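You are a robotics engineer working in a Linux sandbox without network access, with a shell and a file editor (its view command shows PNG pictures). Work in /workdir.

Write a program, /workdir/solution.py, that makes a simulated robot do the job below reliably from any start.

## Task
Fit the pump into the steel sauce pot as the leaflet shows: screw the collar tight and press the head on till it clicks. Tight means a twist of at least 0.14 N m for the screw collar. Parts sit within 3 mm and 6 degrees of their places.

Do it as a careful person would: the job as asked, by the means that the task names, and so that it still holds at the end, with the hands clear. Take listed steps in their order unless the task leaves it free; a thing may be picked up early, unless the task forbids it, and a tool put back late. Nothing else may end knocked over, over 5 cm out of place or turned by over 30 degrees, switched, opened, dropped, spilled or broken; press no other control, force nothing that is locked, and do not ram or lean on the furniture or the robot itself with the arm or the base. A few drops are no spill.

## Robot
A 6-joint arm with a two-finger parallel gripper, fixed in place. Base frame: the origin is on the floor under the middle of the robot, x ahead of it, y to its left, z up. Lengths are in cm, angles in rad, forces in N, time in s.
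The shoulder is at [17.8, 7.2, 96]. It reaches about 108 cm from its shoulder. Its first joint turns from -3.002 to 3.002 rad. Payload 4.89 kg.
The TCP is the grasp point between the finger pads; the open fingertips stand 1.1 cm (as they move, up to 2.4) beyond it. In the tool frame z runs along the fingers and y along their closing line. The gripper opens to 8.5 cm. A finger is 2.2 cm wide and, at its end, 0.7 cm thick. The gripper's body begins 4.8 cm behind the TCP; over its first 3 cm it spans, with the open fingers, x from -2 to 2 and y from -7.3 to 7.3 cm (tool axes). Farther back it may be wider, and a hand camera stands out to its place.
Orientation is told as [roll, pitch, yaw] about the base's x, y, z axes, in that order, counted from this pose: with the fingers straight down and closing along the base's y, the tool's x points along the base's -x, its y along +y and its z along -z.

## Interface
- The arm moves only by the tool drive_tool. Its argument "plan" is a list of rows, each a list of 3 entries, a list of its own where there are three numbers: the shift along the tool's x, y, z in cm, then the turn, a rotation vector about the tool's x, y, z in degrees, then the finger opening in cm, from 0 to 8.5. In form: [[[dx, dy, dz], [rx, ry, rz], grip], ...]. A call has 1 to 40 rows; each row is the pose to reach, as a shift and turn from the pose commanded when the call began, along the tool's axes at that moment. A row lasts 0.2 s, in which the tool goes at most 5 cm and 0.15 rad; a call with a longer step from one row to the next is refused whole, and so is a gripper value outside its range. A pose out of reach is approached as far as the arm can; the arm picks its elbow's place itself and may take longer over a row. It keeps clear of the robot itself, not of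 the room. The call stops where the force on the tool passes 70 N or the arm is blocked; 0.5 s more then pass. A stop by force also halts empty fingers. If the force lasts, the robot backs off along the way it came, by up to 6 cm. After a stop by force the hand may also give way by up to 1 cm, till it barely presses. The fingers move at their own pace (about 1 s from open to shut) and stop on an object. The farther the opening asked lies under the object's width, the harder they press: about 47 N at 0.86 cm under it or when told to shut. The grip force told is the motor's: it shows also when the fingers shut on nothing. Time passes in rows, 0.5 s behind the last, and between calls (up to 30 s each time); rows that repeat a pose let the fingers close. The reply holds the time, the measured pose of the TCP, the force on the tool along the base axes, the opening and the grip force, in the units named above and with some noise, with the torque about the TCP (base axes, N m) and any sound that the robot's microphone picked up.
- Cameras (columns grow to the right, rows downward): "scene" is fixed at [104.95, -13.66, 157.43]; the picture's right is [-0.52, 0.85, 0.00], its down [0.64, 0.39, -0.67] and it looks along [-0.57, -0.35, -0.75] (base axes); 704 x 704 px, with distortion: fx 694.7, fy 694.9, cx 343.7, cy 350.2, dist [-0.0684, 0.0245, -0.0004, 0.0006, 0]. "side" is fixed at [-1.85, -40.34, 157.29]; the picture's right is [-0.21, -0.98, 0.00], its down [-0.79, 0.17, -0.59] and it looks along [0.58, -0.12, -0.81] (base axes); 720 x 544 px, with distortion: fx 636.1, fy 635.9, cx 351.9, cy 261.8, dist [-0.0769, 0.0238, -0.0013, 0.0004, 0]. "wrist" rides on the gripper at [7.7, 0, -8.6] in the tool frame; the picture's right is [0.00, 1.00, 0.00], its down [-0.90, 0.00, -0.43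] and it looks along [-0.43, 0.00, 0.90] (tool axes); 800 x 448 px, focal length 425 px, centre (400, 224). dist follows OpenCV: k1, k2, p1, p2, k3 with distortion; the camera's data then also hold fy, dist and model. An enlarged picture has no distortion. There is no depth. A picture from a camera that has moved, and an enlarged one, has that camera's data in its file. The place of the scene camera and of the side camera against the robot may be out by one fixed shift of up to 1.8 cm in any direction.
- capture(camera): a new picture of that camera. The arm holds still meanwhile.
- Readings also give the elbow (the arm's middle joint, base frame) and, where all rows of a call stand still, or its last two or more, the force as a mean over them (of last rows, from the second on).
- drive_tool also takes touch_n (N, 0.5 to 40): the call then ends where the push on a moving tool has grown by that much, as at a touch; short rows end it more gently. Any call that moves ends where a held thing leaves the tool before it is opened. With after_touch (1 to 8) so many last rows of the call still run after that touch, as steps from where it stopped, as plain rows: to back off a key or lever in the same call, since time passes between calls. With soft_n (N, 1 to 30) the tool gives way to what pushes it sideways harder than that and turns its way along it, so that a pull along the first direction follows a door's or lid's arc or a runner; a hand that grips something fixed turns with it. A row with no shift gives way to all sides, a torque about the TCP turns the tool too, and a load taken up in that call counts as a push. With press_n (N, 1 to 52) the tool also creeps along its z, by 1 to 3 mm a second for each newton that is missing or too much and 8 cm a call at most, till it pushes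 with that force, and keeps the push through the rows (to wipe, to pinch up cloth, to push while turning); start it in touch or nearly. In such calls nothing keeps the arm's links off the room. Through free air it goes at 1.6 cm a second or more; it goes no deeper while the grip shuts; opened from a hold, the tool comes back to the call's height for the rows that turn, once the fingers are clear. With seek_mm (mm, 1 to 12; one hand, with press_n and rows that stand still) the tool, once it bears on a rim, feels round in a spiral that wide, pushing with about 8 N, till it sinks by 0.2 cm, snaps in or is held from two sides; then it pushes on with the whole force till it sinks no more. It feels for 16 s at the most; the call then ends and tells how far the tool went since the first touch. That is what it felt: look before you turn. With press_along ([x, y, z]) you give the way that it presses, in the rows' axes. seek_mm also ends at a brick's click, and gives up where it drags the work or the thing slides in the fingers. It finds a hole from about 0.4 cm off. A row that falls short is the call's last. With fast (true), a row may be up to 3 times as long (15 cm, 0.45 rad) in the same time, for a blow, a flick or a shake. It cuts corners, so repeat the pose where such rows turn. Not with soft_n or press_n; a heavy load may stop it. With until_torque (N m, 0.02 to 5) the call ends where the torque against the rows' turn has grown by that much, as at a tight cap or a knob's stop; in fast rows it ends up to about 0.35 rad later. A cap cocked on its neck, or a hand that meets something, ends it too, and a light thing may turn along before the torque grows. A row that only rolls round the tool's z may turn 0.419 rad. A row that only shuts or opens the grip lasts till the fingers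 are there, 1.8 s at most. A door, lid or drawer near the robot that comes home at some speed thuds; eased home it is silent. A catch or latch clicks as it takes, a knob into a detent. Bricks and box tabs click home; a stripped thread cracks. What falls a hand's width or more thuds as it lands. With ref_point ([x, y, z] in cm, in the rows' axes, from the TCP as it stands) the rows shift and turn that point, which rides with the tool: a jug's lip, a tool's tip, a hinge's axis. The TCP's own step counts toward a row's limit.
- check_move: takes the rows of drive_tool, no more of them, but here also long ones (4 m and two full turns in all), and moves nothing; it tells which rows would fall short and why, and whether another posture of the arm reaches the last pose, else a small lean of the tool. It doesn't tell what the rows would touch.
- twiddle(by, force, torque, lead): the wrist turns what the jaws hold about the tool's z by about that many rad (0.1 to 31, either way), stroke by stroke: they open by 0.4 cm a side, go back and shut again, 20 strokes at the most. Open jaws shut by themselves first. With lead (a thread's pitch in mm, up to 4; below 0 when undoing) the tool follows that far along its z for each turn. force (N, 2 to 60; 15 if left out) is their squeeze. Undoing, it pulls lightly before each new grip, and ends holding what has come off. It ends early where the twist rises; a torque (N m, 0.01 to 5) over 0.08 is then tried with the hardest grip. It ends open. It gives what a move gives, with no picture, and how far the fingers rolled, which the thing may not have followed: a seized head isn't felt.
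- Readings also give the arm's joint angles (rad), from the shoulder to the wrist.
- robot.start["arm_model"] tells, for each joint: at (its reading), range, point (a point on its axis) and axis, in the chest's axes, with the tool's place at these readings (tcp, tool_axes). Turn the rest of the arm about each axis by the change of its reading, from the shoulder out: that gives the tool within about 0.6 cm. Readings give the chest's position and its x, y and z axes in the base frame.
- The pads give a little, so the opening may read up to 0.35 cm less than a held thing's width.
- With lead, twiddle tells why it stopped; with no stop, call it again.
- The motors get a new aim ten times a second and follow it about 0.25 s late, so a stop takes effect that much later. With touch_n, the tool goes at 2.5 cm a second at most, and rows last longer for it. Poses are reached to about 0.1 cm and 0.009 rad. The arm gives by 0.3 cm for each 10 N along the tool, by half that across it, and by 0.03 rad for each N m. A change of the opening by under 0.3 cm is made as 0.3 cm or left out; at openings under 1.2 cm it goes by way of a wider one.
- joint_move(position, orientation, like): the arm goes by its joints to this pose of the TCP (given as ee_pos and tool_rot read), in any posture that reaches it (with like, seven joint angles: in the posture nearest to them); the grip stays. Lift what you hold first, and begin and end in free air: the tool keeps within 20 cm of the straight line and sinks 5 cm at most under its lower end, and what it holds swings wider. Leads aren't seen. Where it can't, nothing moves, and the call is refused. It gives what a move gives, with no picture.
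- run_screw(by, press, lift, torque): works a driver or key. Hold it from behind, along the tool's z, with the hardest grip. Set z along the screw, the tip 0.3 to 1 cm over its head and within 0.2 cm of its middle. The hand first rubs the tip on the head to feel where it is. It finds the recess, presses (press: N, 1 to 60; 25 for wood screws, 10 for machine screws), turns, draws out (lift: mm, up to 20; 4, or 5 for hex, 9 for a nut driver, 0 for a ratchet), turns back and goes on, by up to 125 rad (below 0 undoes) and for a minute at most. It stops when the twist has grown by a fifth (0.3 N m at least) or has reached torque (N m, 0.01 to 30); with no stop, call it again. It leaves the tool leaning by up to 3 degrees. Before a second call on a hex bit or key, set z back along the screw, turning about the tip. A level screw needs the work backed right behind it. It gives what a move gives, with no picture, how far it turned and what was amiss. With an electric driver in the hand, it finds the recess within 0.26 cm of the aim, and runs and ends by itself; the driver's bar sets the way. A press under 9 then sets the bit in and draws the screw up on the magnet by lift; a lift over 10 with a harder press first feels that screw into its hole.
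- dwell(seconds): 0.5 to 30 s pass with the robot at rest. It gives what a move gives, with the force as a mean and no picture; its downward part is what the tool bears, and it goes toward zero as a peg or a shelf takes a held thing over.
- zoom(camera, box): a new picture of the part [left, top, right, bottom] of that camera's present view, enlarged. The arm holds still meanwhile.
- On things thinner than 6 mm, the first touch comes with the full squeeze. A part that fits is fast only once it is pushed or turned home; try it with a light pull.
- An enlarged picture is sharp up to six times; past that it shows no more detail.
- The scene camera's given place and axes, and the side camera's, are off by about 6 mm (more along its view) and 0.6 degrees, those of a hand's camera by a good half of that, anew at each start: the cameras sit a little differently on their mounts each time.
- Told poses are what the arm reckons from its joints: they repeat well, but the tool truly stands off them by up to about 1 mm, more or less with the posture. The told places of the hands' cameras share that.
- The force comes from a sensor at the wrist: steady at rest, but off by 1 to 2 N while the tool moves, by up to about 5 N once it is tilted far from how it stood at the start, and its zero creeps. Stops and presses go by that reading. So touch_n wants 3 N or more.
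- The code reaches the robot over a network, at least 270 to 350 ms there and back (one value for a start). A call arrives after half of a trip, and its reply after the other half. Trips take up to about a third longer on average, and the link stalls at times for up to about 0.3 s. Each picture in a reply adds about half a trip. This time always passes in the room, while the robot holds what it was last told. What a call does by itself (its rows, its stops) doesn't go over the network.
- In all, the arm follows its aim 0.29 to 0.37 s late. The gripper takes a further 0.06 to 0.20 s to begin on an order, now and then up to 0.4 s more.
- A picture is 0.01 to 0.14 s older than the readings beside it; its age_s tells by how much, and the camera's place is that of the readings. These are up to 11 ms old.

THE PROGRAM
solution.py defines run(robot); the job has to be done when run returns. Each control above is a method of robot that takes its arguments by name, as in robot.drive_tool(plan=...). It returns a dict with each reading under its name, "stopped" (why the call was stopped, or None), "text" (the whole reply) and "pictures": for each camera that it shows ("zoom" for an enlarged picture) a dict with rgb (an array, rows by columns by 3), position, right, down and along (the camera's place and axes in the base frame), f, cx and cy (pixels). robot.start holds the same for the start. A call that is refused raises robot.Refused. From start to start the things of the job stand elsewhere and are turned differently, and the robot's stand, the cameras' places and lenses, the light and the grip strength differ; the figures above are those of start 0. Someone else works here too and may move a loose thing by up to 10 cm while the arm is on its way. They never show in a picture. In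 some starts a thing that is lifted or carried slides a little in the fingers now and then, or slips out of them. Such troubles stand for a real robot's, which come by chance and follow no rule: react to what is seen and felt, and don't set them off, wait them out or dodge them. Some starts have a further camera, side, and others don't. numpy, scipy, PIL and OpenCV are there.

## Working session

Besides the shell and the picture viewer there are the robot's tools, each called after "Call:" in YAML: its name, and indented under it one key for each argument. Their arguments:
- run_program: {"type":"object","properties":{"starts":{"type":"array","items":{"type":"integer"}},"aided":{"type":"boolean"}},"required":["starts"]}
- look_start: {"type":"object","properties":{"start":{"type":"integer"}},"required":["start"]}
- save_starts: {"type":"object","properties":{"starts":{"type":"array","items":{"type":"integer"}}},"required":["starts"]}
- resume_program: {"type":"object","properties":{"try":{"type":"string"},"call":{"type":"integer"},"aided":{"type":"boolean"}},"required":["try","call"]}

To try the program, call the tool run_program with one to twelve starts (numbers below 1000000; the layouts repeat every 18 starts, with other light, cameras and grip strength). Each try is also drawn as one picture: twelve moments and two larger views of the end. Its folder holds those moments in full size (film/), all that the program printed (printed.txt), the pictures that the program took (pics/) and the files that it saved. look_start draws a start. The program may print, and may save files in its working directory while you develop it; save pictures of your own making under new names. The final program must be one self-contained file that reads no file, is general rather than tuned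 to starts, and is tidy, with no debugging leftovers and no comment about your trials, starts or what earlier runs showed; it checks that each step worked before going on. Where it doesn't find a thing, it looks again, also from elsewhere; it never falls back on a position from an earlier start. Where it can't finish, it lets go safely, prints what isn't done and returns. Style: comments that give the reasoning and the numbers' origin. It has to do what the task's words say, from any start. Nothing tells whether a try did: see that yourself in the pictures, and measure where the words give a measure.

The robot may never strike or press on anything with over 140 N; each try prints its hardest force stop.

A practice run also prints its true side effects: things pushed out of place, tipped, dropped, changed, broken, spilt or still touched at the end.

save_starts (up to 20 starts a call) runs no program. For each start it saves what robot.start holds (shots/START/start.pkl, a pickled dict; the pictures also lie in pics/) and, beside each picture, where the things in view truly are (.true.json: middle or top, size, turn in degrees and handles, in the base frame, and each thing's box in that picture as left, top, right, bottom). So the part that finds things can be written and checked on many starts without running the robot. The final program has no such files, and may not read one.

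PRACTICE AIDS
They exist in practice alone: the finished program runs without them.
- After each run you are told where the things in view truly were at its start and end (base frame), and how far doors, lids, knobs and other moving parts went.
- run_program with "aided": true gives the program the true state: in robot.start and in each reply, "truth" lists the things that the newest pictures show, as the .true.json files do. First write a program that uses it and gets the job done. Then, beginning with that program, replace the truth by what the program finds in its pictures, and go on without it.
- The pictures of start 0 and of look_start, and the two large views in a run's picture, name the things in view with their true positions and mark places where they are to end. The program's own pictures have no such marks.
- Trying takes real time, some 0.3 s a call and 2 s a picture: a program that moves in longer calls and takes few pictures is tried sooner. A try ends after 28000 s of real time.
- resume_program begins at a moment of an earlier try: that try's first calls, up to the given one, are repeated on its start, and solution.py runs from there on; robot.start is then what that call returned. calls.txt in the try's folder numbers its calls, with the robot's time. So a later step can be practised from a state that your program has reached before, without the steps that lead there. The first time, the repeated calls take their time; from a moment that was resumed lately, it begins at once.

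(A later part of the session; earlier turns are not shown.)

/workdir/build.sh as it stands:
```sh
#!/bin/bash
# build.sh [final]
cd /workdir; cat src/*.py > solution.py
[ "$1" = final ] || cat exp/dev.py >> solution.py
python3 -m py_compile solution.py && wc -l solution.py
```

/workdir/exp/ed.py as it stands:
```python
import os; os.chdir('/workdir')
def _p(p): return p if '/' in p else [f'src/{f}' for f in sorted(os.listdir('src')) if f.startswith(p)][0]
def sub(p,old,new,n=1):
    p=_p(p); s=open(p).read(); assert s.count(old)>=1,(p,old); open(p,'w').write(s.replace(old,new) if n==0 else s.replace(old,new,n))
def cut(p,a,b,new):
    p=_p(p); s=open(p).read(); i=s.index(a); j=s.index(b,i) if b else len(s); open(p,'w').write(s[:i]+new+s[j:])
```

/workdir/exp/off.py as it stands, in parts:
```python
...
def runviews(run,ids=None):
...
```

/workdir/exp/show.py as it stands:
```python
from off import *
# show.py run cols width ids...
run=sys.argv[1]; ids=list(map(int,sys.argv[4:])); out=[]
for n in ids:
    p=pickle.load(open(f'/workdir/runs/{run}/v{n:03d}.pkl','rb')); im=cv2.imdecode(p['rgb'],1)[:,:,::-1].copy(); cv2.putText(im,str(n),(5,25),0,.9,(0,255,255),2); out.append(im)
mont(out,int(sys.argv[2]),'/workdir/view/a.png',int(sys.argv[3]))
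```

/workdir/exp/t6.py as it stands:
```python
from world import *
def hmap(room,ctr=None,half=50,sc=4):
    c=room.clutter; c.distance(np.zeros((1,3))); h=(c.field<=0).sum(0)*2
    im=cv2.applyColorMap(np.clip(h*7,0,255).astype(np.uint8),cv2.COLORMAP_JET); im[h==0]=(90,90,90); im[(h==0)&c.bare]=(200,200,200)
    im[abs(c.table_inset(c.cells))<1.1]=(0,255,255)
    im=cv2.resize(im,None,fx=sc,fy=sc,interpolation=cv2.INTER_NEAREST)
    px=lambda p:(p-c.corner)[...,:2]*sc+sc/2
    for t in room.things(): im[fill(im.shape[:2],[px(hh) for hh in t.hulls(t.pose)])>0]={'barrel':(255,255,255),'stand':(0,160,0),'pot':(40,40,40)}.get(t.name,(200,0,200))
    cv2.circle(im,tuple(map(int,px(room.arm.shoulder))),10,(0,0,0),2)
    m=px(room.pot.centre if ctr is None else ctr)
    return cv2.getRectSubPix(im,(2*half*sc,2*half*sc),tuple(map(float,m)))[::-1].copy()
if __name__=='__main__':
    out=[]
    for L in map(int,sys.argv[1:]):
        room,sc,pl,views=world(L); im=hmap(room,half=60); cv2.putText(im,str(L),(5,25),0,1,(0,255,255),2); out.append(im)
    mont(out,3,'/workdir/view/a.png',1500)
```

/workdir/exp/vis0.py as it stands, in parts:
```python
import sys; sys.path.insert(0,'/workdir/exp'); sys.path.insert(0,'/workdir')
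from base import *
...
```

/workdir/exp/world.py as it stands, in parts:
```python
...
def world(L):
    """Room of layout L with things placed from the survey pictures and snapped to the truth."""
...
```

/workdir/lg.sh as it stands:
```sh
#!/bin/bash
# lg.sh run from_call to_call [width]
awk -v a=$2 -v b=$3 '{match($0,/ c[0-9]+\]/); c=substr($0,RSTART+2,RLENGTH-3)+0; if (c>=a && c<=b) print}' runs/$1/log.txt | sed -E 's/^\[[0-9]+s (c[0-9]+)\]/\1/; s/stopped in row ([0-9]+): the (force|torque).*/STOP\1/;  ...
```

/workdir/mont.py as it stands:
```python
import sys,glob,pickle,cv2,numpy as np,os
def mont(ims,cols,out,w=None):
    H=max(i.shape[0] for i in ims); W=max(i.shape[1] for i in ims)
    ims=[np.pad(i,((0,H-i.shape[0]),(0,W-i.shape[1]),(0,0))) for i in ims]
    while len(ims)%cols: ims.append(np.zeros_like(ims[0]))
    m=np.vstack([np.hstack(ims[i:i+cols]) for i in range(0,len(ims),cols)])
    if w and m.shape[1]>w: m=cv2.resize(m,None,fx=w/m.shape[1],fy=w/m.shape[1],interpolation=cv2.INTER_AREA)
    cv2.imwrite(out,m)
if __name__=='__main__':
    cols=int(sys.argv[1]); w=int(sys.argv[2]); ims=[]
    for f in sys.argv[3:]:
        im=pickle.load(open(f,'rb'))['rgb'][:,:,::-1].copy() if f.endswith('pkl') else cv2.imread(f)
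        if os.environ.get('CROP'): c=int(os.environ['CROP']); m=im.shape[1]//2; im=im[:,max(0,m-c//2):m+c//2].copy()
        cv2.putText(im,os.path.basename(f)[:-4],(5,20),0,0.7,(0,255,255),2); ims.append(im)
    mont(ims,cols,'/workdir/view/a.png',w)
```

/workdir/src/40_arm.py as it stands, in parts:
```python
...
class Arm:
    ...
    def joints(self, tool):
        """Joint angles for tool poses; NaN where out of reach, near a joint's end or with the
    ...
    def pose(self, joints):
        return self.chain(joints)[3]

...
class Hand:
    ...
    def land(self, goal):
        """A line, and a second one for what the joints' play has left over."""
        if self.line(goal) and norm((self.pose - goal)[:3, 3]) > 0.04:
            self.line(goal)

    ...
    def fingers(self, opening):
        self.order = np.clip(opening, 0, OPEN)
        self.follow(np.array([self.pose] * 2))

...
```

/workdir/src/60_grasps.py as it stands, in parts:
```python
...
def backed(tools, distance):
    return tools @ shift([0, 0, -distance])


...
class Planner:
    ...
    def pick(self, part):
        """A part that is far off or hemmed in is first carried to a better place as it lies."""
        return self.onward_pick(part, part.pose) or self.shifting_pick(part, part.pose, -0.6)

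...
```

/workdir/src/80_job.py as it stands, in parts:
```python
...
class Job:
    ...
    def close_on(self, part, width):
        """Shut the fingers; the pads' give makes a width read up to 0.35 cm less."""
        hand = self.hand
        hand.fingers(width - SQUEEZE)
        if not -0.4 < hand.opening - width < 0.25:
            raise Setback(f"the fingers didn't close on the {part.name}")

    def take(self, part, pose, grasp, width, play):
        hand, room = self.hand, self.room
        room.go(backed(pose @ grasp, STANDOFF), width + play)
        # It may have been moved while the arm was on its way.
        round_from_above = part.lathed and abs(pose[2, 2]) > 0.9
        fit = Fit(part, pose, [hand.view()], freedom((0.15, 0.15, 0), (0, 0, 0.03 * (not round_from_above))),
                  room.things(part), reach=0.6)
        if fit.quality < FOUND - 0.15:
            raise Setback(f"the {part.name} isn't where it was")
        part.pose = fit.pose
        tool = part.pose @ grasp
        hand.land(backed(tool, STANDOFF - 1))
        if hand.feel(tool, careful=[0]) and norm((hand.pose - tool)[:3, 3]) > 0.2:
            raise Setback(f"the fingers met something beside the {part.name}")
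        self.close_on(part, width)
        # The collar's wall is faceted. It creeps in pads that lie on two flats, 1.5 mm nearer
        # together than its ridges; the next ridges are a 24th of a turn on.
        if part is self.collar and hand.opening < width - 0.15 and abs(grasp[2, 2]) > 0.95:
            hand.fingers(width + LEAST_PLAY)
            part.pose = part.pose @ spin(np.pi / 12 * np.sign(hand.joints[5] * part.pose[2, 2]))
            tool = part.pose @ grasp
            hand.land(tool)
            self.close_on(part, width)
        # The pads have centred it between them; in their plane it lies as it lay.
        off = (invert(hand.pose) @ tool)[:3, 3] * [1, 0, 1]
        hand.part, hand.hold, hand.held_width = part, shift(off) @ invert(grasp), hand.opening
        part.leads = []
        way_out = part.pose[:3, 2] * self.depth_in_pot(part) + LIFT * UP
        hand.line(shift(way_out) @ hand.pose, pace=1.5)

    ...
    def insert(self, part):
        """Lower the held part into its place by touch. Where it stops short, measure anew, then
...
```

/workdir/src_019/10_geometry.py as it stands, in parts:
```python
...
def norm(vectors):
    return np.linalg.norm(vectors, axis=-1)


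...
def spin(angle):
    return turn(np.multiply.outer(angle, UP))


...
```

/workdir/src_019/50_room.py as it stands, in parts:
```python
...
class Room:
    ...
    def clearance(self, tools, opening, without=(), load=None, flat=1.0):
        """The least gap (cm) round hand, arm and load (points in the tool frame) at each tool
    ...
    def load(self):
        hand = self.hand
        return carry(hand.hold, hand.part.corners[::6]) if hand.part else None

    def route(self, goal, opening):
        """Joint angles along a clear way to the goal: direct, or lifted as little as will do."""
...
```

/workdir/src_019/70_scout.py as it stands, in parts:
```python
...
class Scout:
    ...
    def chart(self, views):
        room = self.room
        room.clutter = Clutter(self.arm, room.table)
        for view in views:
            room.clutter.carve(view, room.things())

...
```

```bash
cd /workdir && sed -n 200,440p src/30_vision.py
```

```text
def match_at(thing, views, maps, seed, table, rest):
    """(score, pose) of the best yaw and place near the seed for this way of resting. A view
    scores 1 where the outline is filled with the right colours and bare table lies round it."""
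    step = max(0.14, thing.size / 30)
    half, play = int((thing.size + 2.5) / step), int((0.4 * thing.size + 1.2) / step)
    corner = seed - step * (half + play) * np.array([1, 1, 0])
    levels = [(view, {colour: view.plan(image, corner, 2 * (half + play) + 1, step)
                      for colour, image in evidence.items()})
              for view, evidence in zip(views, maps) if view.read(view.free, view.pixels(seed))]
    # The gap keeps a thin tube or spout that lies a little off from counting against itself.
    gap, band = disc(0.16 * thing.size / step), disc((0.16 * thing.size + 1.0) / step)
    best = (-1.0, None)
    for yaw in circle_steps(1 if thing.lathed and abs(rest[2, 2]) > 0.99 else 30) if levels else ():
        pose, total = shift(np.r_[seed[:2], table]) @ spin(yaw) @ rest, 0
        for view, level in levels:
            masks = {colour: fill((2 * half + 1,) * 2, [
                (view.onto_level(hull, seed[2]) - seed)[:, :2] / step + half
                for hull in thing.hulls(pose, colour)]) for colour in thing.colours}
            outside, score = 1 - cv2.dilate(np.max(list(masks.values()), 0), gap), 0
            for colour, mask in masks.items():
                around = cv2.dilate(mask, band) * outside
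                kernel = mask / max(mask.sum(), 1) - around / max(around.sum(), 1)
                score += cv2.matchTemplate(level[colour], kernel.astype(np.float32), cv2.TM_CCORR)
            # Cubes let one clear view count for more than several doubtful ones.
            total += (score / (2 * len(masks))) ** 3
        row, column = np.unravel_index(total.argmax(), total.shape)
        if np.cbrt(total.max()) > best[0]:
            best = np.cbrt(total.max()), shift([(column - play) * step, (row - play) * step, 0]) @ pose
    return best


def colour_maps(thing, views, height, known):
    """The evidence for the thing's colours in each view. What the fingers or the `known`
    things cover counts neither for nor against."""
    maps = []
    for view in views:
        covered = view.mask([hull for other in known for hull in other.hulls(other.pose)])
        usable = view.free & (cv2.dilate(covered, disc(5)) == 0)
        below = np.r_[view.camera[:2, 3], height]
        maps.append({colour: view.evidence(colour, below) * usable for colour in thing.colours})
    return maps


def find(thing, views, table, allowed, known):
    """Candidates for a thing on the table, best first: for each place its score and one
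    pose for every way of resting that matches about as well as the best."""
    height = table + min(carry(rest, thing.middle)[2] for rest in thing.rests) + 0.4
    maps = colour_maps(thing, views, height, known)
    found = []
    for seed in seeds_of(thing, views, maps, height, allowed):
        matches = sorted((match_at(thing, views, maps, seed, table, rest) for rest in thing.rests),
                         key=lambda match: -match[0])
        top = matches[0][0]
        if top > 0.35:
            found.append((top, [pose for score, pose in matches if score > 0.75 * top]))
    candidates = []
    for score, poses in sorted(found, key=lambda entry: -entry[0]):
        if all(norm(carry(poses[0], thing.middle) - carry(others[0], thing.middle)) > 3
               for _, others in candidates):
            candidates.append((score, poses))
    return candidates


# ---- Measuring: the model's edges are laid onto the pictures' edges. ----

def outline_of(view, hulls, spacing):
    """Points (in the room) on the outline of these convex hulls, and its picture normals."""
    pictured = [view.pixels(hull) for hull in hulls]
    points, normals = [], []
    for hull, pixels in zip(hulls, pictured):
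        loop = cv2.convexHull(pixels.astype(np.float32), returnPoints=False)[:, 0]
        loop = np.r_[loop, loop[0]]
        sides = np.diff(pixels[loop], axis=0)
        run = np.r_[0, np.cumsum(norm(sides))]
        stations = np.arange(spacing / 2, run[-1], spacing)
        points.append(np.stack([np.interp(stations, run, axis) for axis in hull[loop].T], -1))
        normals.append(unit(sides[np.searchsorted(run, stations) - 1])[:, ::-1] * [1, -1])
    points, normals = np.concatenate(points), np.concatenate(normals)
    outer = view.read(fill(view.shape, pictured), view.pixels(points) + 2.5 * normals) == 0
    return points[outer], normals[outer]


def edges_of(view, thing, pose, others, usable):
    """The outline and rims that this view can see past the thing itself and the others."""
    spacing = max(0.15, thing.size / 30)
    eye = view.camera[:3, 3]
    edges = [outline_of(view, thing.hulls(pose), spacing * view.scale(carry(pose, thing.middle)))]
    for radius, height, side in thing.rims:
        if side * (carry(invert(pose), eye)[2] - height) > 0:
            points = carry(pose, ring(radius, height, int(2 * np.pi * radius / spacing) + 16))
            pixels = view.pixels(points)
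            edges.append((points, unit(np.roll(pixels, 1, 0) - np.roll(pixels, -1, 0))[:, ::-1] * [1, -1]))
    points, normals = (np.concatenate(column) for column in zip(*edges))
    rays = points[:, None] + unit(eye - points)[:, None] * (0.1 * 1.45 ** np.arange(14))[:, None]
    seen = view.read(usable, view.pixels(points))
    for blocker, place in [(thing, pose)] + [(other, other.pose) for other in others]:
        seen &= blocker.distance(rays, place).min(1) > -0.03
    return points[seen], normals[seen]


def steps_across(image, pixels, normals, reach, scale):
    """Along each normal, the four clearest steps in the image: offsets (cm) and weights."""
    offsets = np.arange(-int(reach * scale) - 3, int(reach * scale) + 4)
    lines = pixels[:, None] + normals[:, None] * offsets[:, None]
    along = normals[:, None, ::-1] * [1, -1]
    profile = np.mean([sample(image, lines + k * along) for k in (-1.5, 0, 1.5)], 0)
    profile = profile.reshape(*lines.shape[:2], -1)
    strength = norm(profile[:, 2:] - profile[:, :-2])
    before, here, after = strength[:, :-2], strength[:, 1:-1], strength[:, 2:]
    peaks = np.where((here >= before) & (here > after), here, 0)
    places = offsets[2:-2] + 0.5 * (before - after) / np.minimum(before - 2 * here + after, -1e-6)
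    best = np.argsort(-peaks, 1)[:, :4]
    # Grain makes steps of about 0.02; a faint true edge 0.06.
    return (np.take_along_axis(places, best, 1) / scale,
            ramp(np.take_along_axis(peaks, best, 1), 0.02, 0.1))


def freedom(shifts, turns=(0, 0, 0), axes=np.eye(3)):
    """How far a pose may be off (one sigma; cm and rad) along and about these axes."""
    columns = np.kron(np.eye(2), axes) * np.r_[shifts, turns]
    return columns[:, columns.any(0)]


class Fit:
    """The pose, near a guess, in which a thing's edges meet most edges in the views.
    quality: the share of its edges that do; weight: their number less those that don't.
    With `lens` (a freedom, too) the error of the camera's mount is fitted along."""

    def __init__(self, thing, guess, views, free, others=(), reach=0.9, pivot=None,
                 lens=np.zeros((6, 0)), held=False):
        self.thing, self.guess, self.views, self.others = thing, guess, views, others
        self.free, self.lens, self.held = free, lens, held
        self.pivot = carry(guess, thing.middle) if pivot is None else pivot
        self.images = [view.edge_image(thing, self.pivot) for view in views]
        self.state = np.zeros(free.shape[1] + lens.shape[1])
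        self.random = np.random.default_rng(0)
        self.quality = self.weight = 0.0
        stages = [(reach, 0.15), (reach / 2, 0.09), (0.25, 0.05), (0.15, 0), (0.15, 0)]
        for stage, (span, tolerance) in enumerate(stages):
            if not self.observe(span, max(tolerance, thing.fuzz)):
                break
            step = self.polish(self.search(0.5 ** stage) if stage < 2 else 0 * self.state)
            self.state += step
            support = self.support(step, 1.4).max(-1)
            self.quality, self.weight = support.mean(), (2 * support - 1).sum()
        self.pose, self.error = self.poses(self.state)

    def poses(self, state):
        count = self.free.shape[1]
        return (nudge(self.free @ state[:count], self.pivot) @ self.guess,
                nudge(self.lens @ state[count:], np.zeros(3)))

    def observe(self, span, tolerance):
        """Collect the steps near each edge point, and how the state moves the point."""
        pose, error = self.poses(self.state)
        varied = [self.poses(self.state + 0.01 * axis) for axis in np.eye(len(self.state))]
        rows = []
        for view, image in zip(self.views, self.images):
            usable = view.past_fingers if self.held else view.free
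            points, normals = edges_of(view, self.thing, pose, self.others, usable)
            if len(points):
                scale, pixels = view.scale(self.pivot), view.pixels(points, error)
                local = carry(invert(pose), points)
                moves = [((view.pixels(carry(p, local), e) - pixels) * normals).sum(1) for p, e in varied]
                rows.append((np.stack(moves, 1) / (0.01 * scale),
                             *steps_across(image, pixels, normals, span, scale),
                             np.full((len(points), 1), max(tolerance, 0.7 / scale))))
        if sum(len(row[0]) for row in rows) < 15:
            self.quality = self.weight = 0.0
            return False
        self.slopes, self.offsets, self.strengths, self.tolerance = map(np.concatenate, zip(*rows))
        return True

    def support(self, steps, slack=1.0):
        misses = self.offsets - (steps @ self.slopes.T)[..., None]
        return self.strengths * np.exp(-0.5 * (misses / (slack * self.tolerance)) ** 2)

    def search(self, spread):
        """Random search that narrows on its best tenth: a wrong edge nearby can't trap it."""
        steps = self.random.normal(0, spread, (400, len(self.state)))
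        steps[0] = 0
        for _ in range(6):
            gains = 0.3 * self.support(steps).max(-1).sum(-1) - 0.5 * norm(self.state + steps) ** 2
            best = steps[np.argsort(-gains)[:40]]
            mixes = self.random.normal(0, 1.1 / np.sqrt(40), (200, 40))
            steps = np.r_[best, best[:10].mean(0) + mixes @ (best - best.mean(0))]
        return best[0]

    def polish(self, step):
        """Least squares on each point's best step; neighbours err alike, by about 0.5 mm."""
        every = np.arange(len(self.slopes))
        for _ in range(6):
            support = self.support(step, 1.3)
            chosen = support.argmax(1)
            weighted = self.slopes.T * support[every, chosen] / 0.05 ** 2
            step = np.linalg.solve(weighted @ self.slopes + np.eye(len(step)),
                                   weighted @ self.offsets[every, chosen] - self.state)
        return step


def label_profiles(sightings):
    """Round the pot's wall, degree by degree: its brownness, the step in its tones, and how
    squarely it was seen. A sighting is a view and where the pot's foot stood in it."""
    outward = heading(np.radians(np.arange(360)))
    brown, step, weight = np.zeros((3, 360))
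    for view, foot in sightings:
        wall = foot + POT_RADIUS * outward + LABEL_HEIGHTS[:, None, None] * UP
        pixels = view.pixels(wall)
        facing = (unit(view.camera[:3, 3] - wall) * outward).sum(-1)
        sight = (ramp(facing, 0.1, 0.5) * view.read(view.free, pixels)).mean(0)
        tones = sample(view.tones, pixels).mean(0)
        brown += sight * sample(view.paint["brown"], pixels).mean(0)
        step += sight * norm(np.roll(tones, 1, 0) - np.roll(tones, -1, 0))
        weight += sight
    return brown / (weight + 0.05), step / (weight + 0.05), weight


def find_label(sightings):
    """(azimuth, sure): the middle of the brown label. Its width is known, so one end that
    was well seen makes it sure. Where it wasn't seen at all, this gives the least seen side."""
    brown, step, weight = label_profiles(sightings)
    votes = np.minimum(weight, 1) * (np.minimum(brown, 0.6) - 0.3)
    scores = ndimage.uniform_filter1d(votes, 2 * LABEL_HALF_ANGLE + 1, mode="wrap")
    middles, trusts = [], []
    for side in (-1, 1):
        near = scores.argmax() + side * LABEL_HALF_ANGLE + np.arange(-5, 6)
        end = near[step[near % 360].argmax()]
        peak, beside = end + np.arange(-1, 2), side * np.arange(3, 10)
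        middles.append(np.average(peak, weights=step[peak % 360] + 1e-6) - side * LABEL_HALF_ANGLE)
        contrast = (brown[(end - beside) % 360] - brown[(end + beside) % 360]).mean()
        trusts.append(max(contrast, 1e-3) * np.clip(weight[end % 360], 1e-3, 1))
    middle = np.radians(np.average(middles, weights=np.square(trusts)))
    return middle, scores.max() > 0.06 and max(trusts) > 0.25
```

```bash
cd /workdir && cat > /tmp/e2.py <<'E'
import sys; sys.path.insert(0,'/workdir/exp')
from ed import *
cut('80','        if part is self.collar and hand.opening <','        # The pads have centred','''        turned = part.pose @ spin(np.pi / 12 * np.sign(hand.joints[5] * part.pose[2, 2]))
        if (part is self.collar and hand.opening < width - 0.15
                and room.clearance((turned @ grasp)[None], width + play, [part], flat=2.5)[0] > 0.2):
            hand.fingers(width + play)
            tool = turned @ grasp
            hand.land(tool)
            self.close_on(part, width)
''')
E
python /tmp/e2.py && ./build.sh
```

```text
2246 solution.py
```

Call:
run_program:
  starts: [100,101,102,103,104,105,106,107,108,109,110,111]
  aided: true

```text
start 100: the program ran to its end; ended at 617 s after 254 calls; force stops 0; side effects: none; picture: runs/023_start100/film.png
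truly, at the start (base frame, cm): steel sauce pot middle [62.6, -42.0, 80.3], turned -42.0 degrees; pump barrel middle [90.4, -39.8, 76.2], turned 117.0 degrees; pump spring middle [74.7, -53.9, 75.8], turned -22.0 degrees; pump plunger middle [42.8, -53.9, 77.3], turned 169.0 degrees; screw collar middle [52.7, -60.3, 75.7], turned -99.0 degrees; pump head middle [66.0, -61.5, 75.5], turned 87.0 degrees; fountain crown middle [1.5, -56.8, 75.3], turned 0.0 degrees
truly, at the end (base frame, cm): steel sauce pot middle [62.6, -42.0, 80.3], turned -43.0 degrees; pump barrel middle [62.6, -42.0, 82.6], turned 15.0 degrees; pump spring middle [62.6, -42.0, 84.0], turned 18.0 degrees; pump plunger middle [62.6, -42.0, 89.1], turned -159.0 degrees; screw collar middle [62.6, -42.0, 87.0], turned -78.0 degrees; pump head middle [61.1, -43.7, 92.9], turned -42.0 degrees
end 617s pics 57 cpu 56

start 101: the program ran to its end; ended at 605 s after 250 calls; force stops 0; side effects: none; picture: runs/023_start101/film.png
truly, at the start (base frame, cm): steel sauce pot middle [44.5, 50.9, 80.3], turned -109.0 degrees; pump barrel middle [36.0, 83.9, 75.3], turned 76.0 degrees; pump spring middle [41.1, 63.8, 76.8], turned -36.0 degrees; pump plunger middle [55.4, 36.6, 77.3], turned 9.0 degrees; screw collar middle [42.1, 33.5, 75.7], turned -37.0 degrees; pump head middle [30.2, 55.1, 75.5], turned -127.0 degrees
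truly, at the end (base frame, cm): steel sauce pot middle [44.4, 50.8, 80.3], turned -109.0 degrees; pump barrel middle [44.4, 50.8, 82.6], turned 104.0 degrees; pump spring middle [44.3, 50.8, 84.0], turned -48.0 degrees; pump plunger middle [44.4, 50.8, 89.1], turned 33.0 degrees; screw collar middle [44.4, 50.8, 87.0], turned -51.0 degrees; pump head middle [42.2, 51.6, 92.9], turned -110.0 degrees
end 605s pics 56 cpu 60

start 102: the program ran to its end; ended at 653 s after 267 calls; force stops 0; side effects: none; picture: runs/023_start102/film.png
truly, at the start (base frame, cm): steel sauce pot middle [31.5, 43.3, 80.3], turned 88.0 degrees; pump barrel middle [45.5, 56.4, 75.3], turned -60.0 degrees; pump spring middle [43.0, 46.5, 75.8], turned 100.0 degrees; pump plunger middle [55.8, 60.7, 77.3], turned -13.0 degrees; screw collar middle [49.6, 41.7, 75.7], turned 56.0 degrees; pump head middle [38.0, 29.6, 75.5], turned -147.0 degrees
truly, at the end (base frame, cm): steel sauce pot middle [31.5, 43.3, 80.3], turned 88.0 degrees; pump barrel middle [31.5, 43.3, 82.6], turned -155.0 degrees; pump spring middle [31.3, 43.2, 84.0], turned 112.0 degrees; pump plunger middle [31.5, 43.3, 89.1], turned -41.0 degrees; screw collar middle [31.5, 43.3, 87.0], turned 83.0 degrees; pump head middle [33.8, 43.3, 92.9], turned 89.0 degrees
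end 653s pics 62 cpu 61

start 103: the program ran to its end; ended at 571 s after 246 calls; force stops 0; side effects: none; picture: runs/023_start103/film.png
truly, at the start (base frame, cm): steel sauce pot middle [53.1, 63.5, 80.3], turned 90.0 degrees; pump barrel middle [47.5, 49.8, 75.3], turned -12.0 degrees; pump spring middle [28.3, 67.7, 75.8], turned 167.0 degrees; pump plunger middle [54.9, 54.2, 77.3], turned 78.0 degrees; screw collar middle [49.0, 36.2, 75.7], turned -9.0 degrees; pump head middle [35.9, 55.3, 75.5], turned -40.0 degrees; fountain crown middle [46.8, -8.5, 75.3], turned 90.0 degrees
truly, at the end (base frame, cm): steel sauce pot middle [53.1, 63.5, 80.3], turned 90.0 degrees; pump barrel middle [53.0, 63.4, 82.6], turned 98.0 degrees; pump spring middle [52.9, 63.4, 84.0], turned 173.0 degrees; pump plunger middle [53.0, 63.4, 89.1], turned 71.0 degrees; screw collar middle [53.1, 63.5, 87.0], turned -45.0 degrees; pump head middle [55.3, 63.4, 92.9], turned 89.0 degrees
242s c101 take: the collar isn't where it was
end 571s pics 58 cpu 58

start 104: the program ran to its end; ended at 618 s after 255 calls; force stops 0; side effects: none; picture: runs/023_start104/film.png
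truly, at the start (base frame, cm): steel sauce pot middle [40.8, -57.7, 80.3], turned 169.0 degrees; pump barrel middle [72.8, -53.7, 75.6], turned 34.0 degrees; pump spring middle [61.8, -60.4, 75.8], turned 56.0 degrees; pump plunger middle [50.9, -46.5, 77.3], turned 3.0 degrees; screw collar middle [48.3, -72.3, 75.7], turned -103.0 degrees; pump head middle [27.3, -51.5, 75.5], turned 9.0 degrees
truly, at the end (base frame, cm): steel sauce pot middle [40.7, -57.8, 80.3], turned 168.0 degrees; pump barrel middle [40.7, -57.8, 82.6], turned -44.0 degrees; pump spring middle [40.7, -57.6, 84.0], turned 77.0 degrees; pump plunger middle [40.7, -57.7, 89.1], turned 6.0 degrees; screw collar middle [40.7, -57.8, 87.0], turned -84.0 degrees; pump head middle [41.2, -55.5, 92.8], turned 168.0 degrees
127s c44 take: there is no clear way for the arm
end 618s pics 58 cpu 57

start 105: the program ran to its end; ended at 809 s after 323 calls; force stops 0; side effects: none; picture: runs/023_start105/film.png
truly, at the start (base frame, cm): steel sauce pot middle [31.5, 43.4, 80.3], turned -172.0 degrees; pump barrel middle [52.4, 55.3, 75.3], turned -49.0 degrees; pump spring middle [33.9, 65.6, 75.8], turned -32.0 degrees; pump plunger middle [54.8, 55.5, 77.3], turned -128.0 degrees; screw collar middle [46.2, 40.4, 75.7], turned 41.0 degrees; pump head middle [49.9, 28.2, 75.5], turned -158.0 degrees; pump parts stand middle [42.9, 70.7, 76.2], turned -98.0 degrees
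truly, at the end (base frame, cm): steel sauce pot middle [31.5, 43.4, 80.3], turned -172.0 degrees; pump barrel middle [31.5, 43.4, 82.6], turned -134.0 degrees; pump spring middle [31.5, 43.3, 84.0], turned -47.0 degrees; pump plunger middle [31.5, 43.4, 89.1], turned -106.0 degrees; screw collar middle [31.5, 43.4, 87.0], turned 69.0 degrees; pump head middle [31.2, 45.6, 92.9], turned -173.0 degrees
203s c75 sight: the spring slipped out of the fingers
571s c223 sight: the head slipped out of the fingers
end 809s pics 79 cpu 83

start 106: the program ran to its end; ended at 590 s after 241 calls; force stops 0; side effects: none; picture: runs/023_start106/film.png
truly, at the start (base frame, cm): steel sauce pot middle [40.8, 52.1, 80.3], turned 59.0 degrees; pump barrel middle [33.6, 86.5, 75.3], turned -77.0 degrees; pump spring middle [49.8, 67.2, 75.8], turned 141.0 degrees; pump plunger middle [41.0, 81.7, 77.3], turned -153.0 degrees; screw collar middle [28.0, 38.5, 75.7], turned -138.0 degrees; pump head middle [55.4, 46.8, 75.5], turned -83.0 degrees
truly, at the end (base frame, cm): steel sauce pot middle [40.8, 52.1, 80.3], turned 59.0 degrees; pump barrel middle [40.8, 52.0, 82.6], turned -105.0 degrees; pump spring middle [40.8, 52.1, 84.0], turned 113.0 degrees; pump plunger middle [40.8, 52.1, 89.1], turned 174.0 degrees; screw collar middle [40.8, 52.1, 87.0], turned -167.0 degrees; pump head middle [42.8, 50.9, 92.9], turned 60.0 degrees; leaflet middle [73.3, 44.7, 87.3], turned -85.0 degrees
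end 590s pics 56 cpu 57

start 107: the program ran to its end; ended at 571 s after 239 calls; force stops 0; side effects: none; picture: runs/023_start107/film.png
truly, at the start (base frame, cm): steel sauce pot middle [51.6, 52.1, 80.3], turned 172.0 degrees; pump barrel middle [39.8, 59.7, 75.3], turned -155.0 degrees; pump spring middle [49.9, 72.0, 75.8], turned 122.0 degrees; pump plunger middle [31.3, 60.4, 77.3], turned -38.0 degrees; screw collar middle [30.5, 79.2, 75.7], turned 79.0 degrees; pump head middle [35.1, 34.1, 75.5], turned -8.0 degrees
truly, at the end (base frame, cm): steel sauce pot middle [51.6, 52.1, 80.3], turned 172.0 degrees; pump barrel middle [51.6, 52.1, 82.6], turned -151.0 degrees; pump spring middle [51.6, 52.1, 84.0], turned 129.0 degrees; pump plunger middle [51.6, 52.1, 89.1], turned -106.0 degrees; screw collar middle [51.6, 52.1, 87.0], turned -2.0 degrees; pump head middle [51.9, 54.4, 92.9], turned 172.0 degrees
248s c101 take: the collar isn't where it was
end 571s pics 56 cpu 57

start 108: the program ran to its end; ended at 589 s after 247 calls; force stops 0; side effects: none; picture: runs/023_start108/film.png
truly, at the start (base frame, cm): steel sauce pot middle [50.3, -47.6, 80.3], turned -138.0 degrees; pump barrel middle [85.7, -62.6, 75.3], turned -173.0 degrees; pump spring middle [62.0, -53.2, 75.8], turned 160.0 degrees; pump plunger middle [53.2, -73.3, 77.3], turned -63.0 degrees; screw collar middle [33.1, -43.9, 75.7], turned -5.0 degrees; pump head middle [28.1, -57.9, 75.5], turned 172.0 degrees; fountain crown middle [-8.5, -61.8, 75.3], turned 0.0 degrees; leaflet middle [42.9, -89.1, 87.3], turned 179.0 degrees
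truly, at the end (base frame, cm): steel sauce pot middle [50.3, -47.6, 80.3], turned -138.0 degrees; pump barrel middle [50.3, -47.6, 82.6], turned -120.0 degrees; pump spring middle [50.3, -47.7, 84.0], turned 136.0 degrees; pump plunger middle [50.3, -47.6, 89.1], turned -94.0 degrees; screw collar middle [50.3, -47.6, 87.0], turned 33.0 degrees; pump head middle [48.8, -45.9, 92.9], turned -138.0 degrees
end 589s pics 58 cpu 56

start 109: the program ran to its end; ended at 636 s after 267 calls; force stops 0; side effects: none; picture: runs/023_start109/film.png
truly, at the start (base frame, cm): steel sauce pot middle [52.8, -40.6, 80.3], turned -149.0 degrees; pump barrel middle [83.2, -48.0, 75.3], turned 118.0 degrees; pump spring middle [57.4, -53.2, 75.8], turned 45.0 degrees; pump plunger middle [56.6, -58.2, 77.3], turned -106.0 degrees; screw collar middle [37.8, -54.6, 75.7], turned -128.0 degrees; pump head middle [36.6, -45.6, 75.5], turned 128.0 degrees
truly, at the end (base frame, cm): steel sauce pot middle [52.8, -40.6, 80.3], turned -149.0 degrees; pump barrel middle [52.8, -40.5, 82.6], turned 28.0 degrees; pump spring middle [52.8, -40.4, 84.0], turned 24.0 degrees; pump plunger middle [52.8, -40.5, 89.1], turned -106.0 degrees; screw collar middle [52.8, -40.6, 87.0], turned -135.0 degrees; pump head middle [51.6, -38.5, 92.9], turned -150.0 degrees
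end 636s pics 59 cpu 60

start 110: the program ran to its end; ended at 600 s after 241 calls; force stops 0; side effects: none; picture: runs/023_start110/film.png
truly, at the start (base frame, cm): steel sauce pot middle [47.6, -43.7, 80.3], turned -177.0 degrees; pump barrel middle [76.3, -49.6, 75.3], turned 26.0 degrees; pump spring middle [51.7, -53.3, 75.8], turned -164.0 degrees; pump plunger middle [88.2, -45.1, 77.3], turned -153.0 degrees; screw collar middle [59.6, -58.6, 75.7], turned 163.0 degrees; pump head middle [50.0, -63.1, 75.5], turned 103.0 degrees; fountain crown middle [-3.5, -56.8, 75.3], turned 0.0 degrees
truly, at the end (base frame, cm): steel sauce pot middle [47.6, -43.7, 80.3], turned -177.0 degrees; pump barrel middle [47.5, -43.6, 82.6], turned -5.0 degrees; pump spring middle [47.5, -43.7, 84.0], turned -167.0 degrees; pump plunger middle [47.5, -43.7, 89.1], turned 125.0 degrees; screw collar middle [47.6, -43.7, 87.0], turned 129.0 degrees; pump head middle [47.4, -41.4, 92.9], turned -178.0 degrees
end 600s pics 56 cpu 58

start 111: the program ran to its end; ended at 567 s after 234 calls; force stops 0; side effects: none; picture: runs/023_start111/film.png
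truly, at the start (base frame, cm): steel sauce pot middle [58.7, -51.3, 80.3], turned -115.0 degrees; pump barrel middle [67.2, -61.0, 75.3], turned 115.0 degrees; pump spring middle [83.0, -57.0, 75.8], turned 38.0 degrees; pump plunger middle [78.9, -32.9, 77.3], turned -67.0 degrees; screw collar middle [57.6, -37.4, 75.7], turned 30.0 degrees; pump head middle [42.7, -59.5, 75.5], turned -53.0 degrees; fountain crown middle [-3.5, -51.8, 75.3], turned 0.0 degrees
truly, at the end (base frame, cm): steel sauce pot middle [60.3, -46.4, 80.3], turned -113.0 degrees; pump spring middle [60.3, -46.3, 84.0], turned 72.0 degrees; pump plunger middle [60.3, -46.3, 89.1], turned -102.0 degrees; screw collar middle [60.3, -46.4, 87.0], turned 20.0 degrees; pump head middle [58.2, -45.4, 92.9], turned -113.0 degrees
end 566s pics 54 cpu 56
```

```bash
cd /workdir && cat > exp/ends.py <<'E'
import sys,glob,pickle,numpy as np
for d in sorted(sum([glob.glob(f'/workdir/runs/{p}*') for p in sys.argv[1:]],[])):
    T={}
    for f in sorted(glob.glob(d+'/v*.pkl'))[-4:]:
        for t in pickle.load(open(f,'rb'))['truth'] or []: T[t['name'].split()[-1]]=t
    if 'pot' not in T: continue
    p=np.array(T['pot']['centre'])
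    print(d.split('/')[-1],' '.join(f"{k[:3]} {np.linalg.norm((T[k]['centre']-p)[:2]):.2f}/{T[k]['tilt']}" for k in('barrel','spring','plunger','collar','head') if k in T))
print(T['spring'])
E
python exp/ends.py 018 019 023; ./lg.sh 023_start104 38 50 | grep -v -E "fit (pot|stand)|find"; grep -n -E "refind|fit pot" runs/023_start111/log.txt | sed -E 's/ +/ /g' | cut -c1-150 | head -12
```

```text
018_start1 bar 0.10/0 spr 0.28/0 plu 0.10/0 col 0.00/0 hea 2.33/1
018_start10 bar 17.72/84 spr 16.97/0 plu 23.10/0 col 20.81/0 hea 19.79/0
018_start11 bar 0.14/0 spr 0.22/0 plu 0.14/0 col 0.00/0 hea 2.40/0
018_start12 bar 0.00/0 spr 0.10/0 plu 0.00/0 col 0.00/0 hea 2.30/3
018_start13 bar 0.00/0 spr 0.20/0 plu 0.10/0 col 0.00/0 hea 2.40/5
018_start14 bar 0.10/0 spr 0.14/0 plu 0.10/0 col 0.00/0 hea 2.26/0
018_start15 bar 0.00/0 spr 0.10/0 plu 0.10/0 col 0.00/0 hea 25.90/180
018_start2 bar 0.00/0 spr 0.22/0 plu 0.00/0 col 0.00/0 hea 2.30/1
018_start3 bar 0.10/0 spr 0.20/0 plu 0.10/0 col 0.00/0 hea 2.38/0
018_start4 bar 0.00/0 spr 0.10/0 plu 0.00/0 col 0.00/0 hea 2.28/0
018_start6 bar 0.10/0 spr 0.10/0 plu 0.00/0 col 0.00/0 hea 2.21/1
018_start7 bar 0.10/0 spr 0.14/0 plu 0.10/0 col 0.00/0 hea 16.75/180
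019_start10 bar 0.00/0 spr 0.00/0 plu 0.10/0 col 0.00/0 hea 2.19/7
019_start15 bar 0.10/0 spr 0.20/0 plu 0.00/0 col 0.00/0 hea 2.32/1
019_start16 bar 0.00/0 spr 0.00/0 plu 0.00/0 col 0.00/0 hea 2.33/1
019_start17 bar 0.10/0 spr 0.22/180 plu 0.10/0 col 0.00/0 hea 2.22/0
019_start6 bar 0.10/0 spr 0.10/0 plu 0.00/0 col 7.97/0 hea 23.17/0
019_start7 bar 0.00/0 spr 0.10/0 plu 0.00/0 col 0.00/0 hea 2.33/1
023_start100 bar 0.00/0 spr 0.00/0 plu 0.00/0 col 0.00/0 hea 2.27/0
023_start101 bar 0.00/0 spr 0.10/0 plu 0.00/0 col 0.00/0 hea 2.34/0
023_start102 bar 0.00/0 spr 0.22/0 plu 0.00/0 col 0.00/0 hea 2.30/0
023_start103 bar 0.14/0 spr 0.22/0 plu 0.14/0 col 0.00/0 hea 2.20/2
023_start104 bar 0.00/0 spr 0.20/0 plu 0.10/0 col 0.00/0 hea 2.35/1
023_start105 bar 0.00/0 spr 0.10/0 plu 0.00/0 col 0.00/0 hea 2.22/1
023_start106 bar 0.10/0 spr 0.00/0 plu 0.00/0 col 0.00/0 hea 2.33/0
023_start107 bar 0.00/0 spr 0.00/0 plu 0.00/0 col 0.00/0 hea 2.32/0
023_start108 bar 0.00/0 spr 0.10/0 plu 0.00/0 col 0.00/0 hea 2.27/0
023_start109 bar 0.10/0 spr 0.20/0 plu 0.10/0 col 0.00/0 hea 2.42/1
023_start110 bar 0.14/0 spr 0.10/0 plu 0.10/0 col 0.00/0 hea 2.31/1
023_start111 bar 0.10/0 spr 0.10/0 plu 0.10/0 col 0.00/0 hea 2.33/0
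{'name': 'pump spring', 'centre': [60.3, -46.3, 84.0], 'size': [1.6, 1.5, 3.6], 'yaw': 72.0, 'tilt': 0, 'foot_top_z': [82.2, 85.8]}
c38 drive 17 {'touch_n': 4.0} [16.82, -63.6, 77.65] F [-0.1, 0.9, -0.6] Mz 0.01 w 2.45 q7 2.601 STOP13
c40 > examine barrel <[20.29 -69.6 74.8] tilt84.4 yaw-62>
c44 fit barrel v[15, 16] q0.89 w207 <[20.25 -69.66 74.85] tilt84.2 yaw-180> moved [0.07 0.04 0.03] E [-0.12 -0.02 0.11] tilt 84 
c44 fit barrel v[15, 16] q0.87 w197 <[20.24 -69.65 74.84] tilt84.4 yaw-179> moved [-0.01 0.01 0.] E [-0.12 -0.01 0.09] tilt 84 
c44 = True cpu1
c44 > pick barrel
c44 = (<[20.24 -69.65 74.84] tilt84.4 yaw-60>,<[1.42 0.25 12.42] tilt126.0 yaw10>,2.52,1.30) cpu0
c44 > take barrel <[20.24 -69.65 74.84] tilt84.4 yaw-60> <[1.42 0.25 12.42] tilt126.0 yaw10> 2.52 1.30
c44 !! Setback('there is no clear way for the arm')
c44 > back_off
c46 > fit barrel
c46 > examine barrel <[20.24 -69.65 74.84] tilt84.4 yaw-179>
c50 fit barrel v[17, 18] q0.86 w191 <[20.27 -69.67 74.81] tilt84.3 yaw113> moved [0.01 -0.01 -0.01] E [-0.1 -0.04 0.07] tilt 84 
c50 fit barrel v[17, 18] q0.86 w188 <[20.27 -69.67 74.84] tilt84.4 yaw113> moved [0. -0. 0.] E [-0.1 -0.04 0.09] tilt 84 
c50 = True cpu1
c50 > pick barrel
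c50 = (<[20.27 -69.67 74.84] tilt84.4 yaw-60>,<[1.42 0.25 12.42] tilt126.0 yaw10>,2.52,1.30) cpu0
c50 > take barrel <[20.27 -69.67 74.84] tilt84.4 yaw-60> <[1.42 0.25 12.42] tilt126.0 yaw10> 2.52 1.30
3:[60s c24] fit pot v[6, 7, 8, 9, 10, 11] q0.73 w1568 <[ 58.79 -51.27 73.98] tilt0.0 yaw0> moved [-0.87 0.23 0.97] TRUE err [ 0.09 0.03 -0.02] tilt 0 
33:[108s c37] fit pot v[15] q0.09 w-434 <[ 58.88 -50.6 73.98] tilt0.0 yaw0> moved [0.09 0.67 0. ] TRUE err [-1.32 -4.2 -0.02] tilt 0 
34:[108s c37] > refind_pot .
35:[108s c37] fit pot v[15] q0.77 w214 <[ 60.36 -46.35 73.98] tilt0.0 yaw0> moved [0.37 0.13 0. ] TRUE err [ 0.16 0.05 -0.02] tilt 0 
36:[111s c39] fit pot v[16] q0.73 w237 <[ 60.31 -46.32 73.98] tilt0.0 yaw0> moved [-0.05 0.03 0. ] TRUE err [ 0.11 0.08 -0.02] tilt 0 
44:[134s c48] fit pot v[18] q0.82 w303 <[ 60.34 -46.33 73.98] tilt0.0 yaw0> moved [ 0.03 -0.01 0. ] TRUE err [ 0.14 0.07 -0.02] tilt 0 
45:[139s c50] fit pot v[19] q0.86 w355 <[ 60.3 -46.31 73.98] tilt0.0 yaw0> moved [-0.04 0.02 0. ] TRUE err [ 0.1 0.09 -0.02] tilt 0 
46:[139s c50] fit pot v[18, 19] q0.82 w615 <[ 60.31 -46.32 73.98] tilt0.0 yaw0> moved [ 0.02 -0.01 0. ] TRUE err [ 0.11 0.08 -0.02] tilt 0 
73:[172s c63] fit pot v[23] q0.73 w228 <[ 60.3 -46.3 73.98] tilt0.0 yaw0> moved [-0.02 0.02 0. ] TRUE err [ 0.1 0.1 -0.02] tilt 0 
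80:[183s c69] fit pot v[25] q0.79 w199 <[ 60.33 -46.34 73.98] tilt0.0 yaw0> moved [ 0.03 -0.05 0. ] TRUE err [ 0.13 0.06 -0.02] tilt 0 
83:[190s c73] fit pot v[26] q0.71 w219 <[ 60.3 -46.35 73.98] tilt0.0 yaw0> moved [-0.03 -0.01 0. ] TRUE err [ 0.1 0.05 -0.02] tilt 0 
106:[220s c87] fit pot v[31] q0.82 w330 <[ 60.33 -46.32 73.98] tilt0.0 yaw0> moved [0.03 0.04 0. ] TRUE err [ 0.13 0.08 -0.02] tilt 0 
```

```bash
cd /workdir && cat exp/t18.py; cat exp/off.py | head -60; python exp/show.py 023_start104 4 1400 15 16 17 18
```

```text
from world import *
from t6 import hmap
out=[]
for run in sys.argv[1:]:
    L=int(run.split('start')[1])%18; room,sc,pl,views=world(L); eye,V,st=runviews(run,range(1,50))
    for last in (5,11,49):
        sc.chart([v for n,v in V.items() if n<=last and v.f<430]); im=hmap(room,half=42,sc=3); cv2.putText(im,f'{L} {last}',(3,20),0,.7,(0,255,255),2); out.append(im)
mont(out,6,'/workdir/view/a.png',1500)
import sys,glob,pickle,time,os
sys.path.insert(0,'/workdir')
for f in sorted(glob.glob('/workdir/src/[1-7]*.py')): exec(compile(open(f).read(),f,'exec'))
from mont import mont
np.set_printoptions(precision=2,suppress=True,linewidth=200,legacy='1.25')
TRUTH=pickle.load(open('/workdir/truth18.pkl','rb'))
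def load(files):
    ps=[pickle.load(open(f,'rb')) for f in files]; eye=Eye(ps[0],ps[0]['tool'])
    return eye,[View(eye,p,p['tool'],p.get('width',8.5)) for p in ps]
def survey(L):
    eye,views=load(sorted(glob.glob(f'/workdir/runs/01[01]_start{36+L}/*survey.pkl'))); eye.learn_table(views); return eye,views
def draw(view,things,im=None,col=(0,255,0)):
    im=view.rgb[:,:,::-1].copy() if im is None else im
    for t,p in things:
        m=view.mask(t.hulls(p)); cs,_=cv2.findContours(m,cv2.RETR_EXTERNAL,cv2.CHAIN_APPROX_NONE); cv2.drawContours(im,cs,-1,col,1)
    return im
def true(L,name): return [v for k,v in TRUTH[L].items() if name in k][0]

def runviews(run,ids=None):
    st=pickle.load(open(f'/workdir/runs/{run}/state.pkl','rb')); V={}; eye=None
    for f in sorted(glob.glob(f'/workdir/runs/{run}/v*.pkl')):
        n=int(f[-7:-4])
        if eye is not None and ids is not None and n not in ids: continue
        p=pickle.load(open(f,'rb')); p['rgb']=cv2.imdecode(p['rgb'],1)
        if eye is None: eye=Eye(p,p['tool']); eye.error=st['error']; eye.table_tone=st['tone']
        V[n]=View(eye,p,p['tool'],p['width'],p['hidden']); V[n].n=n; V[n].truth=p['truth']
    return eye,V,st
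THINGS={t.name:t for t in (make_pot(),make_stand(),*make_parts())}
def others_of(rec):
    import copy; out=[]
    for n,p in rec['others']: t=copy.copy(THINGS[n]); t.pose=p; out.append(t)
    return out
def overlay(v,thing,pose,others=(),size=400,held=False):
    c=carry(pose,thing.middle); s=size/(2.6*thing.size*v.scale(c)); m=v.pixels(c)
    M=np.array([[s,0,size/2-s*m[0]],[0,s,size/2-s*m[1]]]); im=cv2.warpAffine(v.rgb[:,:,::-1].copy(),M,(size,size),flags=cv2.INTER_CUBIC)
    pts,_=edges_of(v,thing,pose,others,v.past_fingers if held else v.free)
    for q in v.pixels(pts)*s+M[:,2]: cv2.circle(im,(int(round(q[0])),int(round(q[1]))),1,(0,255,0),-1)
    cv2.putText(im,f'{getattr(v,"n","")} {thing.name}',(3,14),0,.5,(0,255,255),1); return im
```

View /workdir/view/a.png

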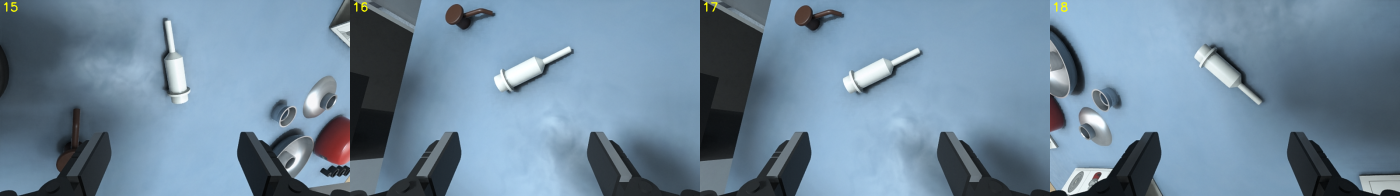

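```bash
cd /workdir && cat exp/world.py; cat > exp/t20.py <<'E'
from world import *
run='023_start104'; room,sc,pl,views=world(104%18); eye,V,st=runviews(run,range(1,17))
b=room.parts[0]; b.pose=[r['pose'] for r in st['fits'] if r['name']=='barrel' and r['views']==[15,16]][-1]
sc.chart([v for n,v in V.items() if v.f<430])
h=room.hand; h.pose=V[16].tool; h.joints=h.arm.joints(h.pose); h.opening=8.5
p=pl.pick(b); goal=backed(p.pose@p.grasp,5); print(h.joints,h.arm.joints(goal))
oc=room.clearance
def cl(*a,**k):
    g=oc(*a,**k); print(len(g),g.min().round(1),g.argmin(),g[[0,-1]],a[0][g.argmin(),:3,3]); return g
room.clearance=cl
room.route(goal,8.5)
E
cd exp && python t20.py
```

```text
from off import *
class FakeRobot:
    def __init__(s,start): s.start=start
def world(L):
    """Room of layout L with things placed from the survey pictures and snapped to the truth."""
    S=pickle.load(open(f'/workdir/shots/{L}/start.pkl','rb')); hand=Hand(FakeRobot(S)); room=Room(hand); sc=Scout(room,S)
    eye,views=survey(L); room.table=74.0
    f=f'/workdir/exp/cache{L}.pkl'
    if not os.path.exists(f):
        t=true(L,'pot'); room.pot.pose=shift([*t['centre'][:2],74.0]); sc.chart(views); hand.eye=eye
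        on=lambda p: room.clutter.table_inset(p)>-2.5
        c=find(room.stand,views,74.0,on,room.things())[0][1]
        room.stand.pose=max((Fit(room.stand,g@spin(y),views,LEVEL) for g in c for y in (0,np.pi)),key=lambda f:f.weight).pose
        for p in room.parts:
            t=true(L,p.name); ctr=np.array(t['centre']); mid=(p.corners.max(0)+p.corners.min(0))/2
            if p.name=='barrel' or t['tilt']>30:
                c=find(p,views,74.0,lambda q:norm(q-ctr)<5,room.things(room.stand))[0][1]
                c=[g for g in c if abs(g[2,2])<.5][0]; g=Fit(p,c,views,LOOSE).pose
                az=np.arctan2(g[1,2],g[0,2]); g=aligning(UP,heading(az,np.radians({84:84.4,95:94.8}.get(t['tilt'],t['tilt']))))
            else: g=spin(np.radians(t['yaw']-90) if 'yaw' in t else np.radians(t['turn']-90))
            g=shift(ctr-carry(g,mid))@g
            low=carry(g,p.corners)[:,2].min()
            if abs(low-74)<.15: g=raised(g,74-low)
            p.pose=g
        pickle.dump({t.name:t.pose for t in room.things()},open(f,'wb'))
    for k,v in pickle.load(open(f,'rb')).items():
        for t in (room.pot,room.stand,*room.parts):
            if t.name==k: t.pose=v
    sc.chart(views); sc.label=np.radians([v for k,v in true(L,'pot').items() if k in('yaw','turn')][0]-90)
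    hand.pose=views[-1].tool; hand.joints=hand.arm.joints(hand.pose)
    return room,sc,Planner(room),views
[-1.89  0.92  0.92  1.2   1.15  1.11] [-1.77  0.47  2.3   3.28  1.34  2.42]
91 -0.8 25 [3.82 1.09] [  8.55 -69.92  81.45]
101 -0.1 52 [3.82 1.09] [ 10.22 -67.03  82.62]
103 -0.4 50 [3.82 1.09] [  9.86 -66.36  82.7 ]
106 -0.6 48 [3.82 1.09] [  9.47 -65.79  82.84]
106 -0.3 44 [3.82 1.09] [  9.68 -68.01  86.64]
111 -0.8 39 [3.82 1.09] [  9.04 -66.73  87.04]
117 -1.3 36 [3.82 1.09] [  8.45 -65.56  87.58]
118 -0.6 41 [3.82 1.09] [  9.21 -68.79  92.55]
122 -1.4 30 [3.82 1.09] [  8.26 -65.98  93.4 ]
134 -2.1 25 [3.82 1.09] [  7.66 -63.33  94.28]
134 -0.7 44 [3.82 1.09] [  8.84 -69.38  99.74]
134 -2.0 24 [3.82 1.09] [  7.76 -64.16 100.55]
151 -3.3 85 [3.82 1.09] [ 10.6 -45.  101.6]
161 -0.7 60 [3.82 1.09] [  8.7  -69.89 108.03]
147 -2.4 20 [3.82 1.09] [  7.38 -62.02 107.76]
169 -5.7 75 [3.82 1.09] [  9.28 -41.38 110.65]
160 -2.9 33 [3.82 1.09] [  7.56 -57.32 117.46]
205 -7.5 155 [3.82 1.09] [  2.02 -46.36 106.41]Traceback (most recent call last):
  File "/workdir/exp/t20.py", line 11, in <module>
    room.route(goal,8.5)
    ~~~~~~~~~~^^^^^^^^^^
  File "/workdir/src/50_room.py", line 185, in route
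    raise Setback("there is no clear way for the arm")
off.Setback: there is no clear way for the arm
```

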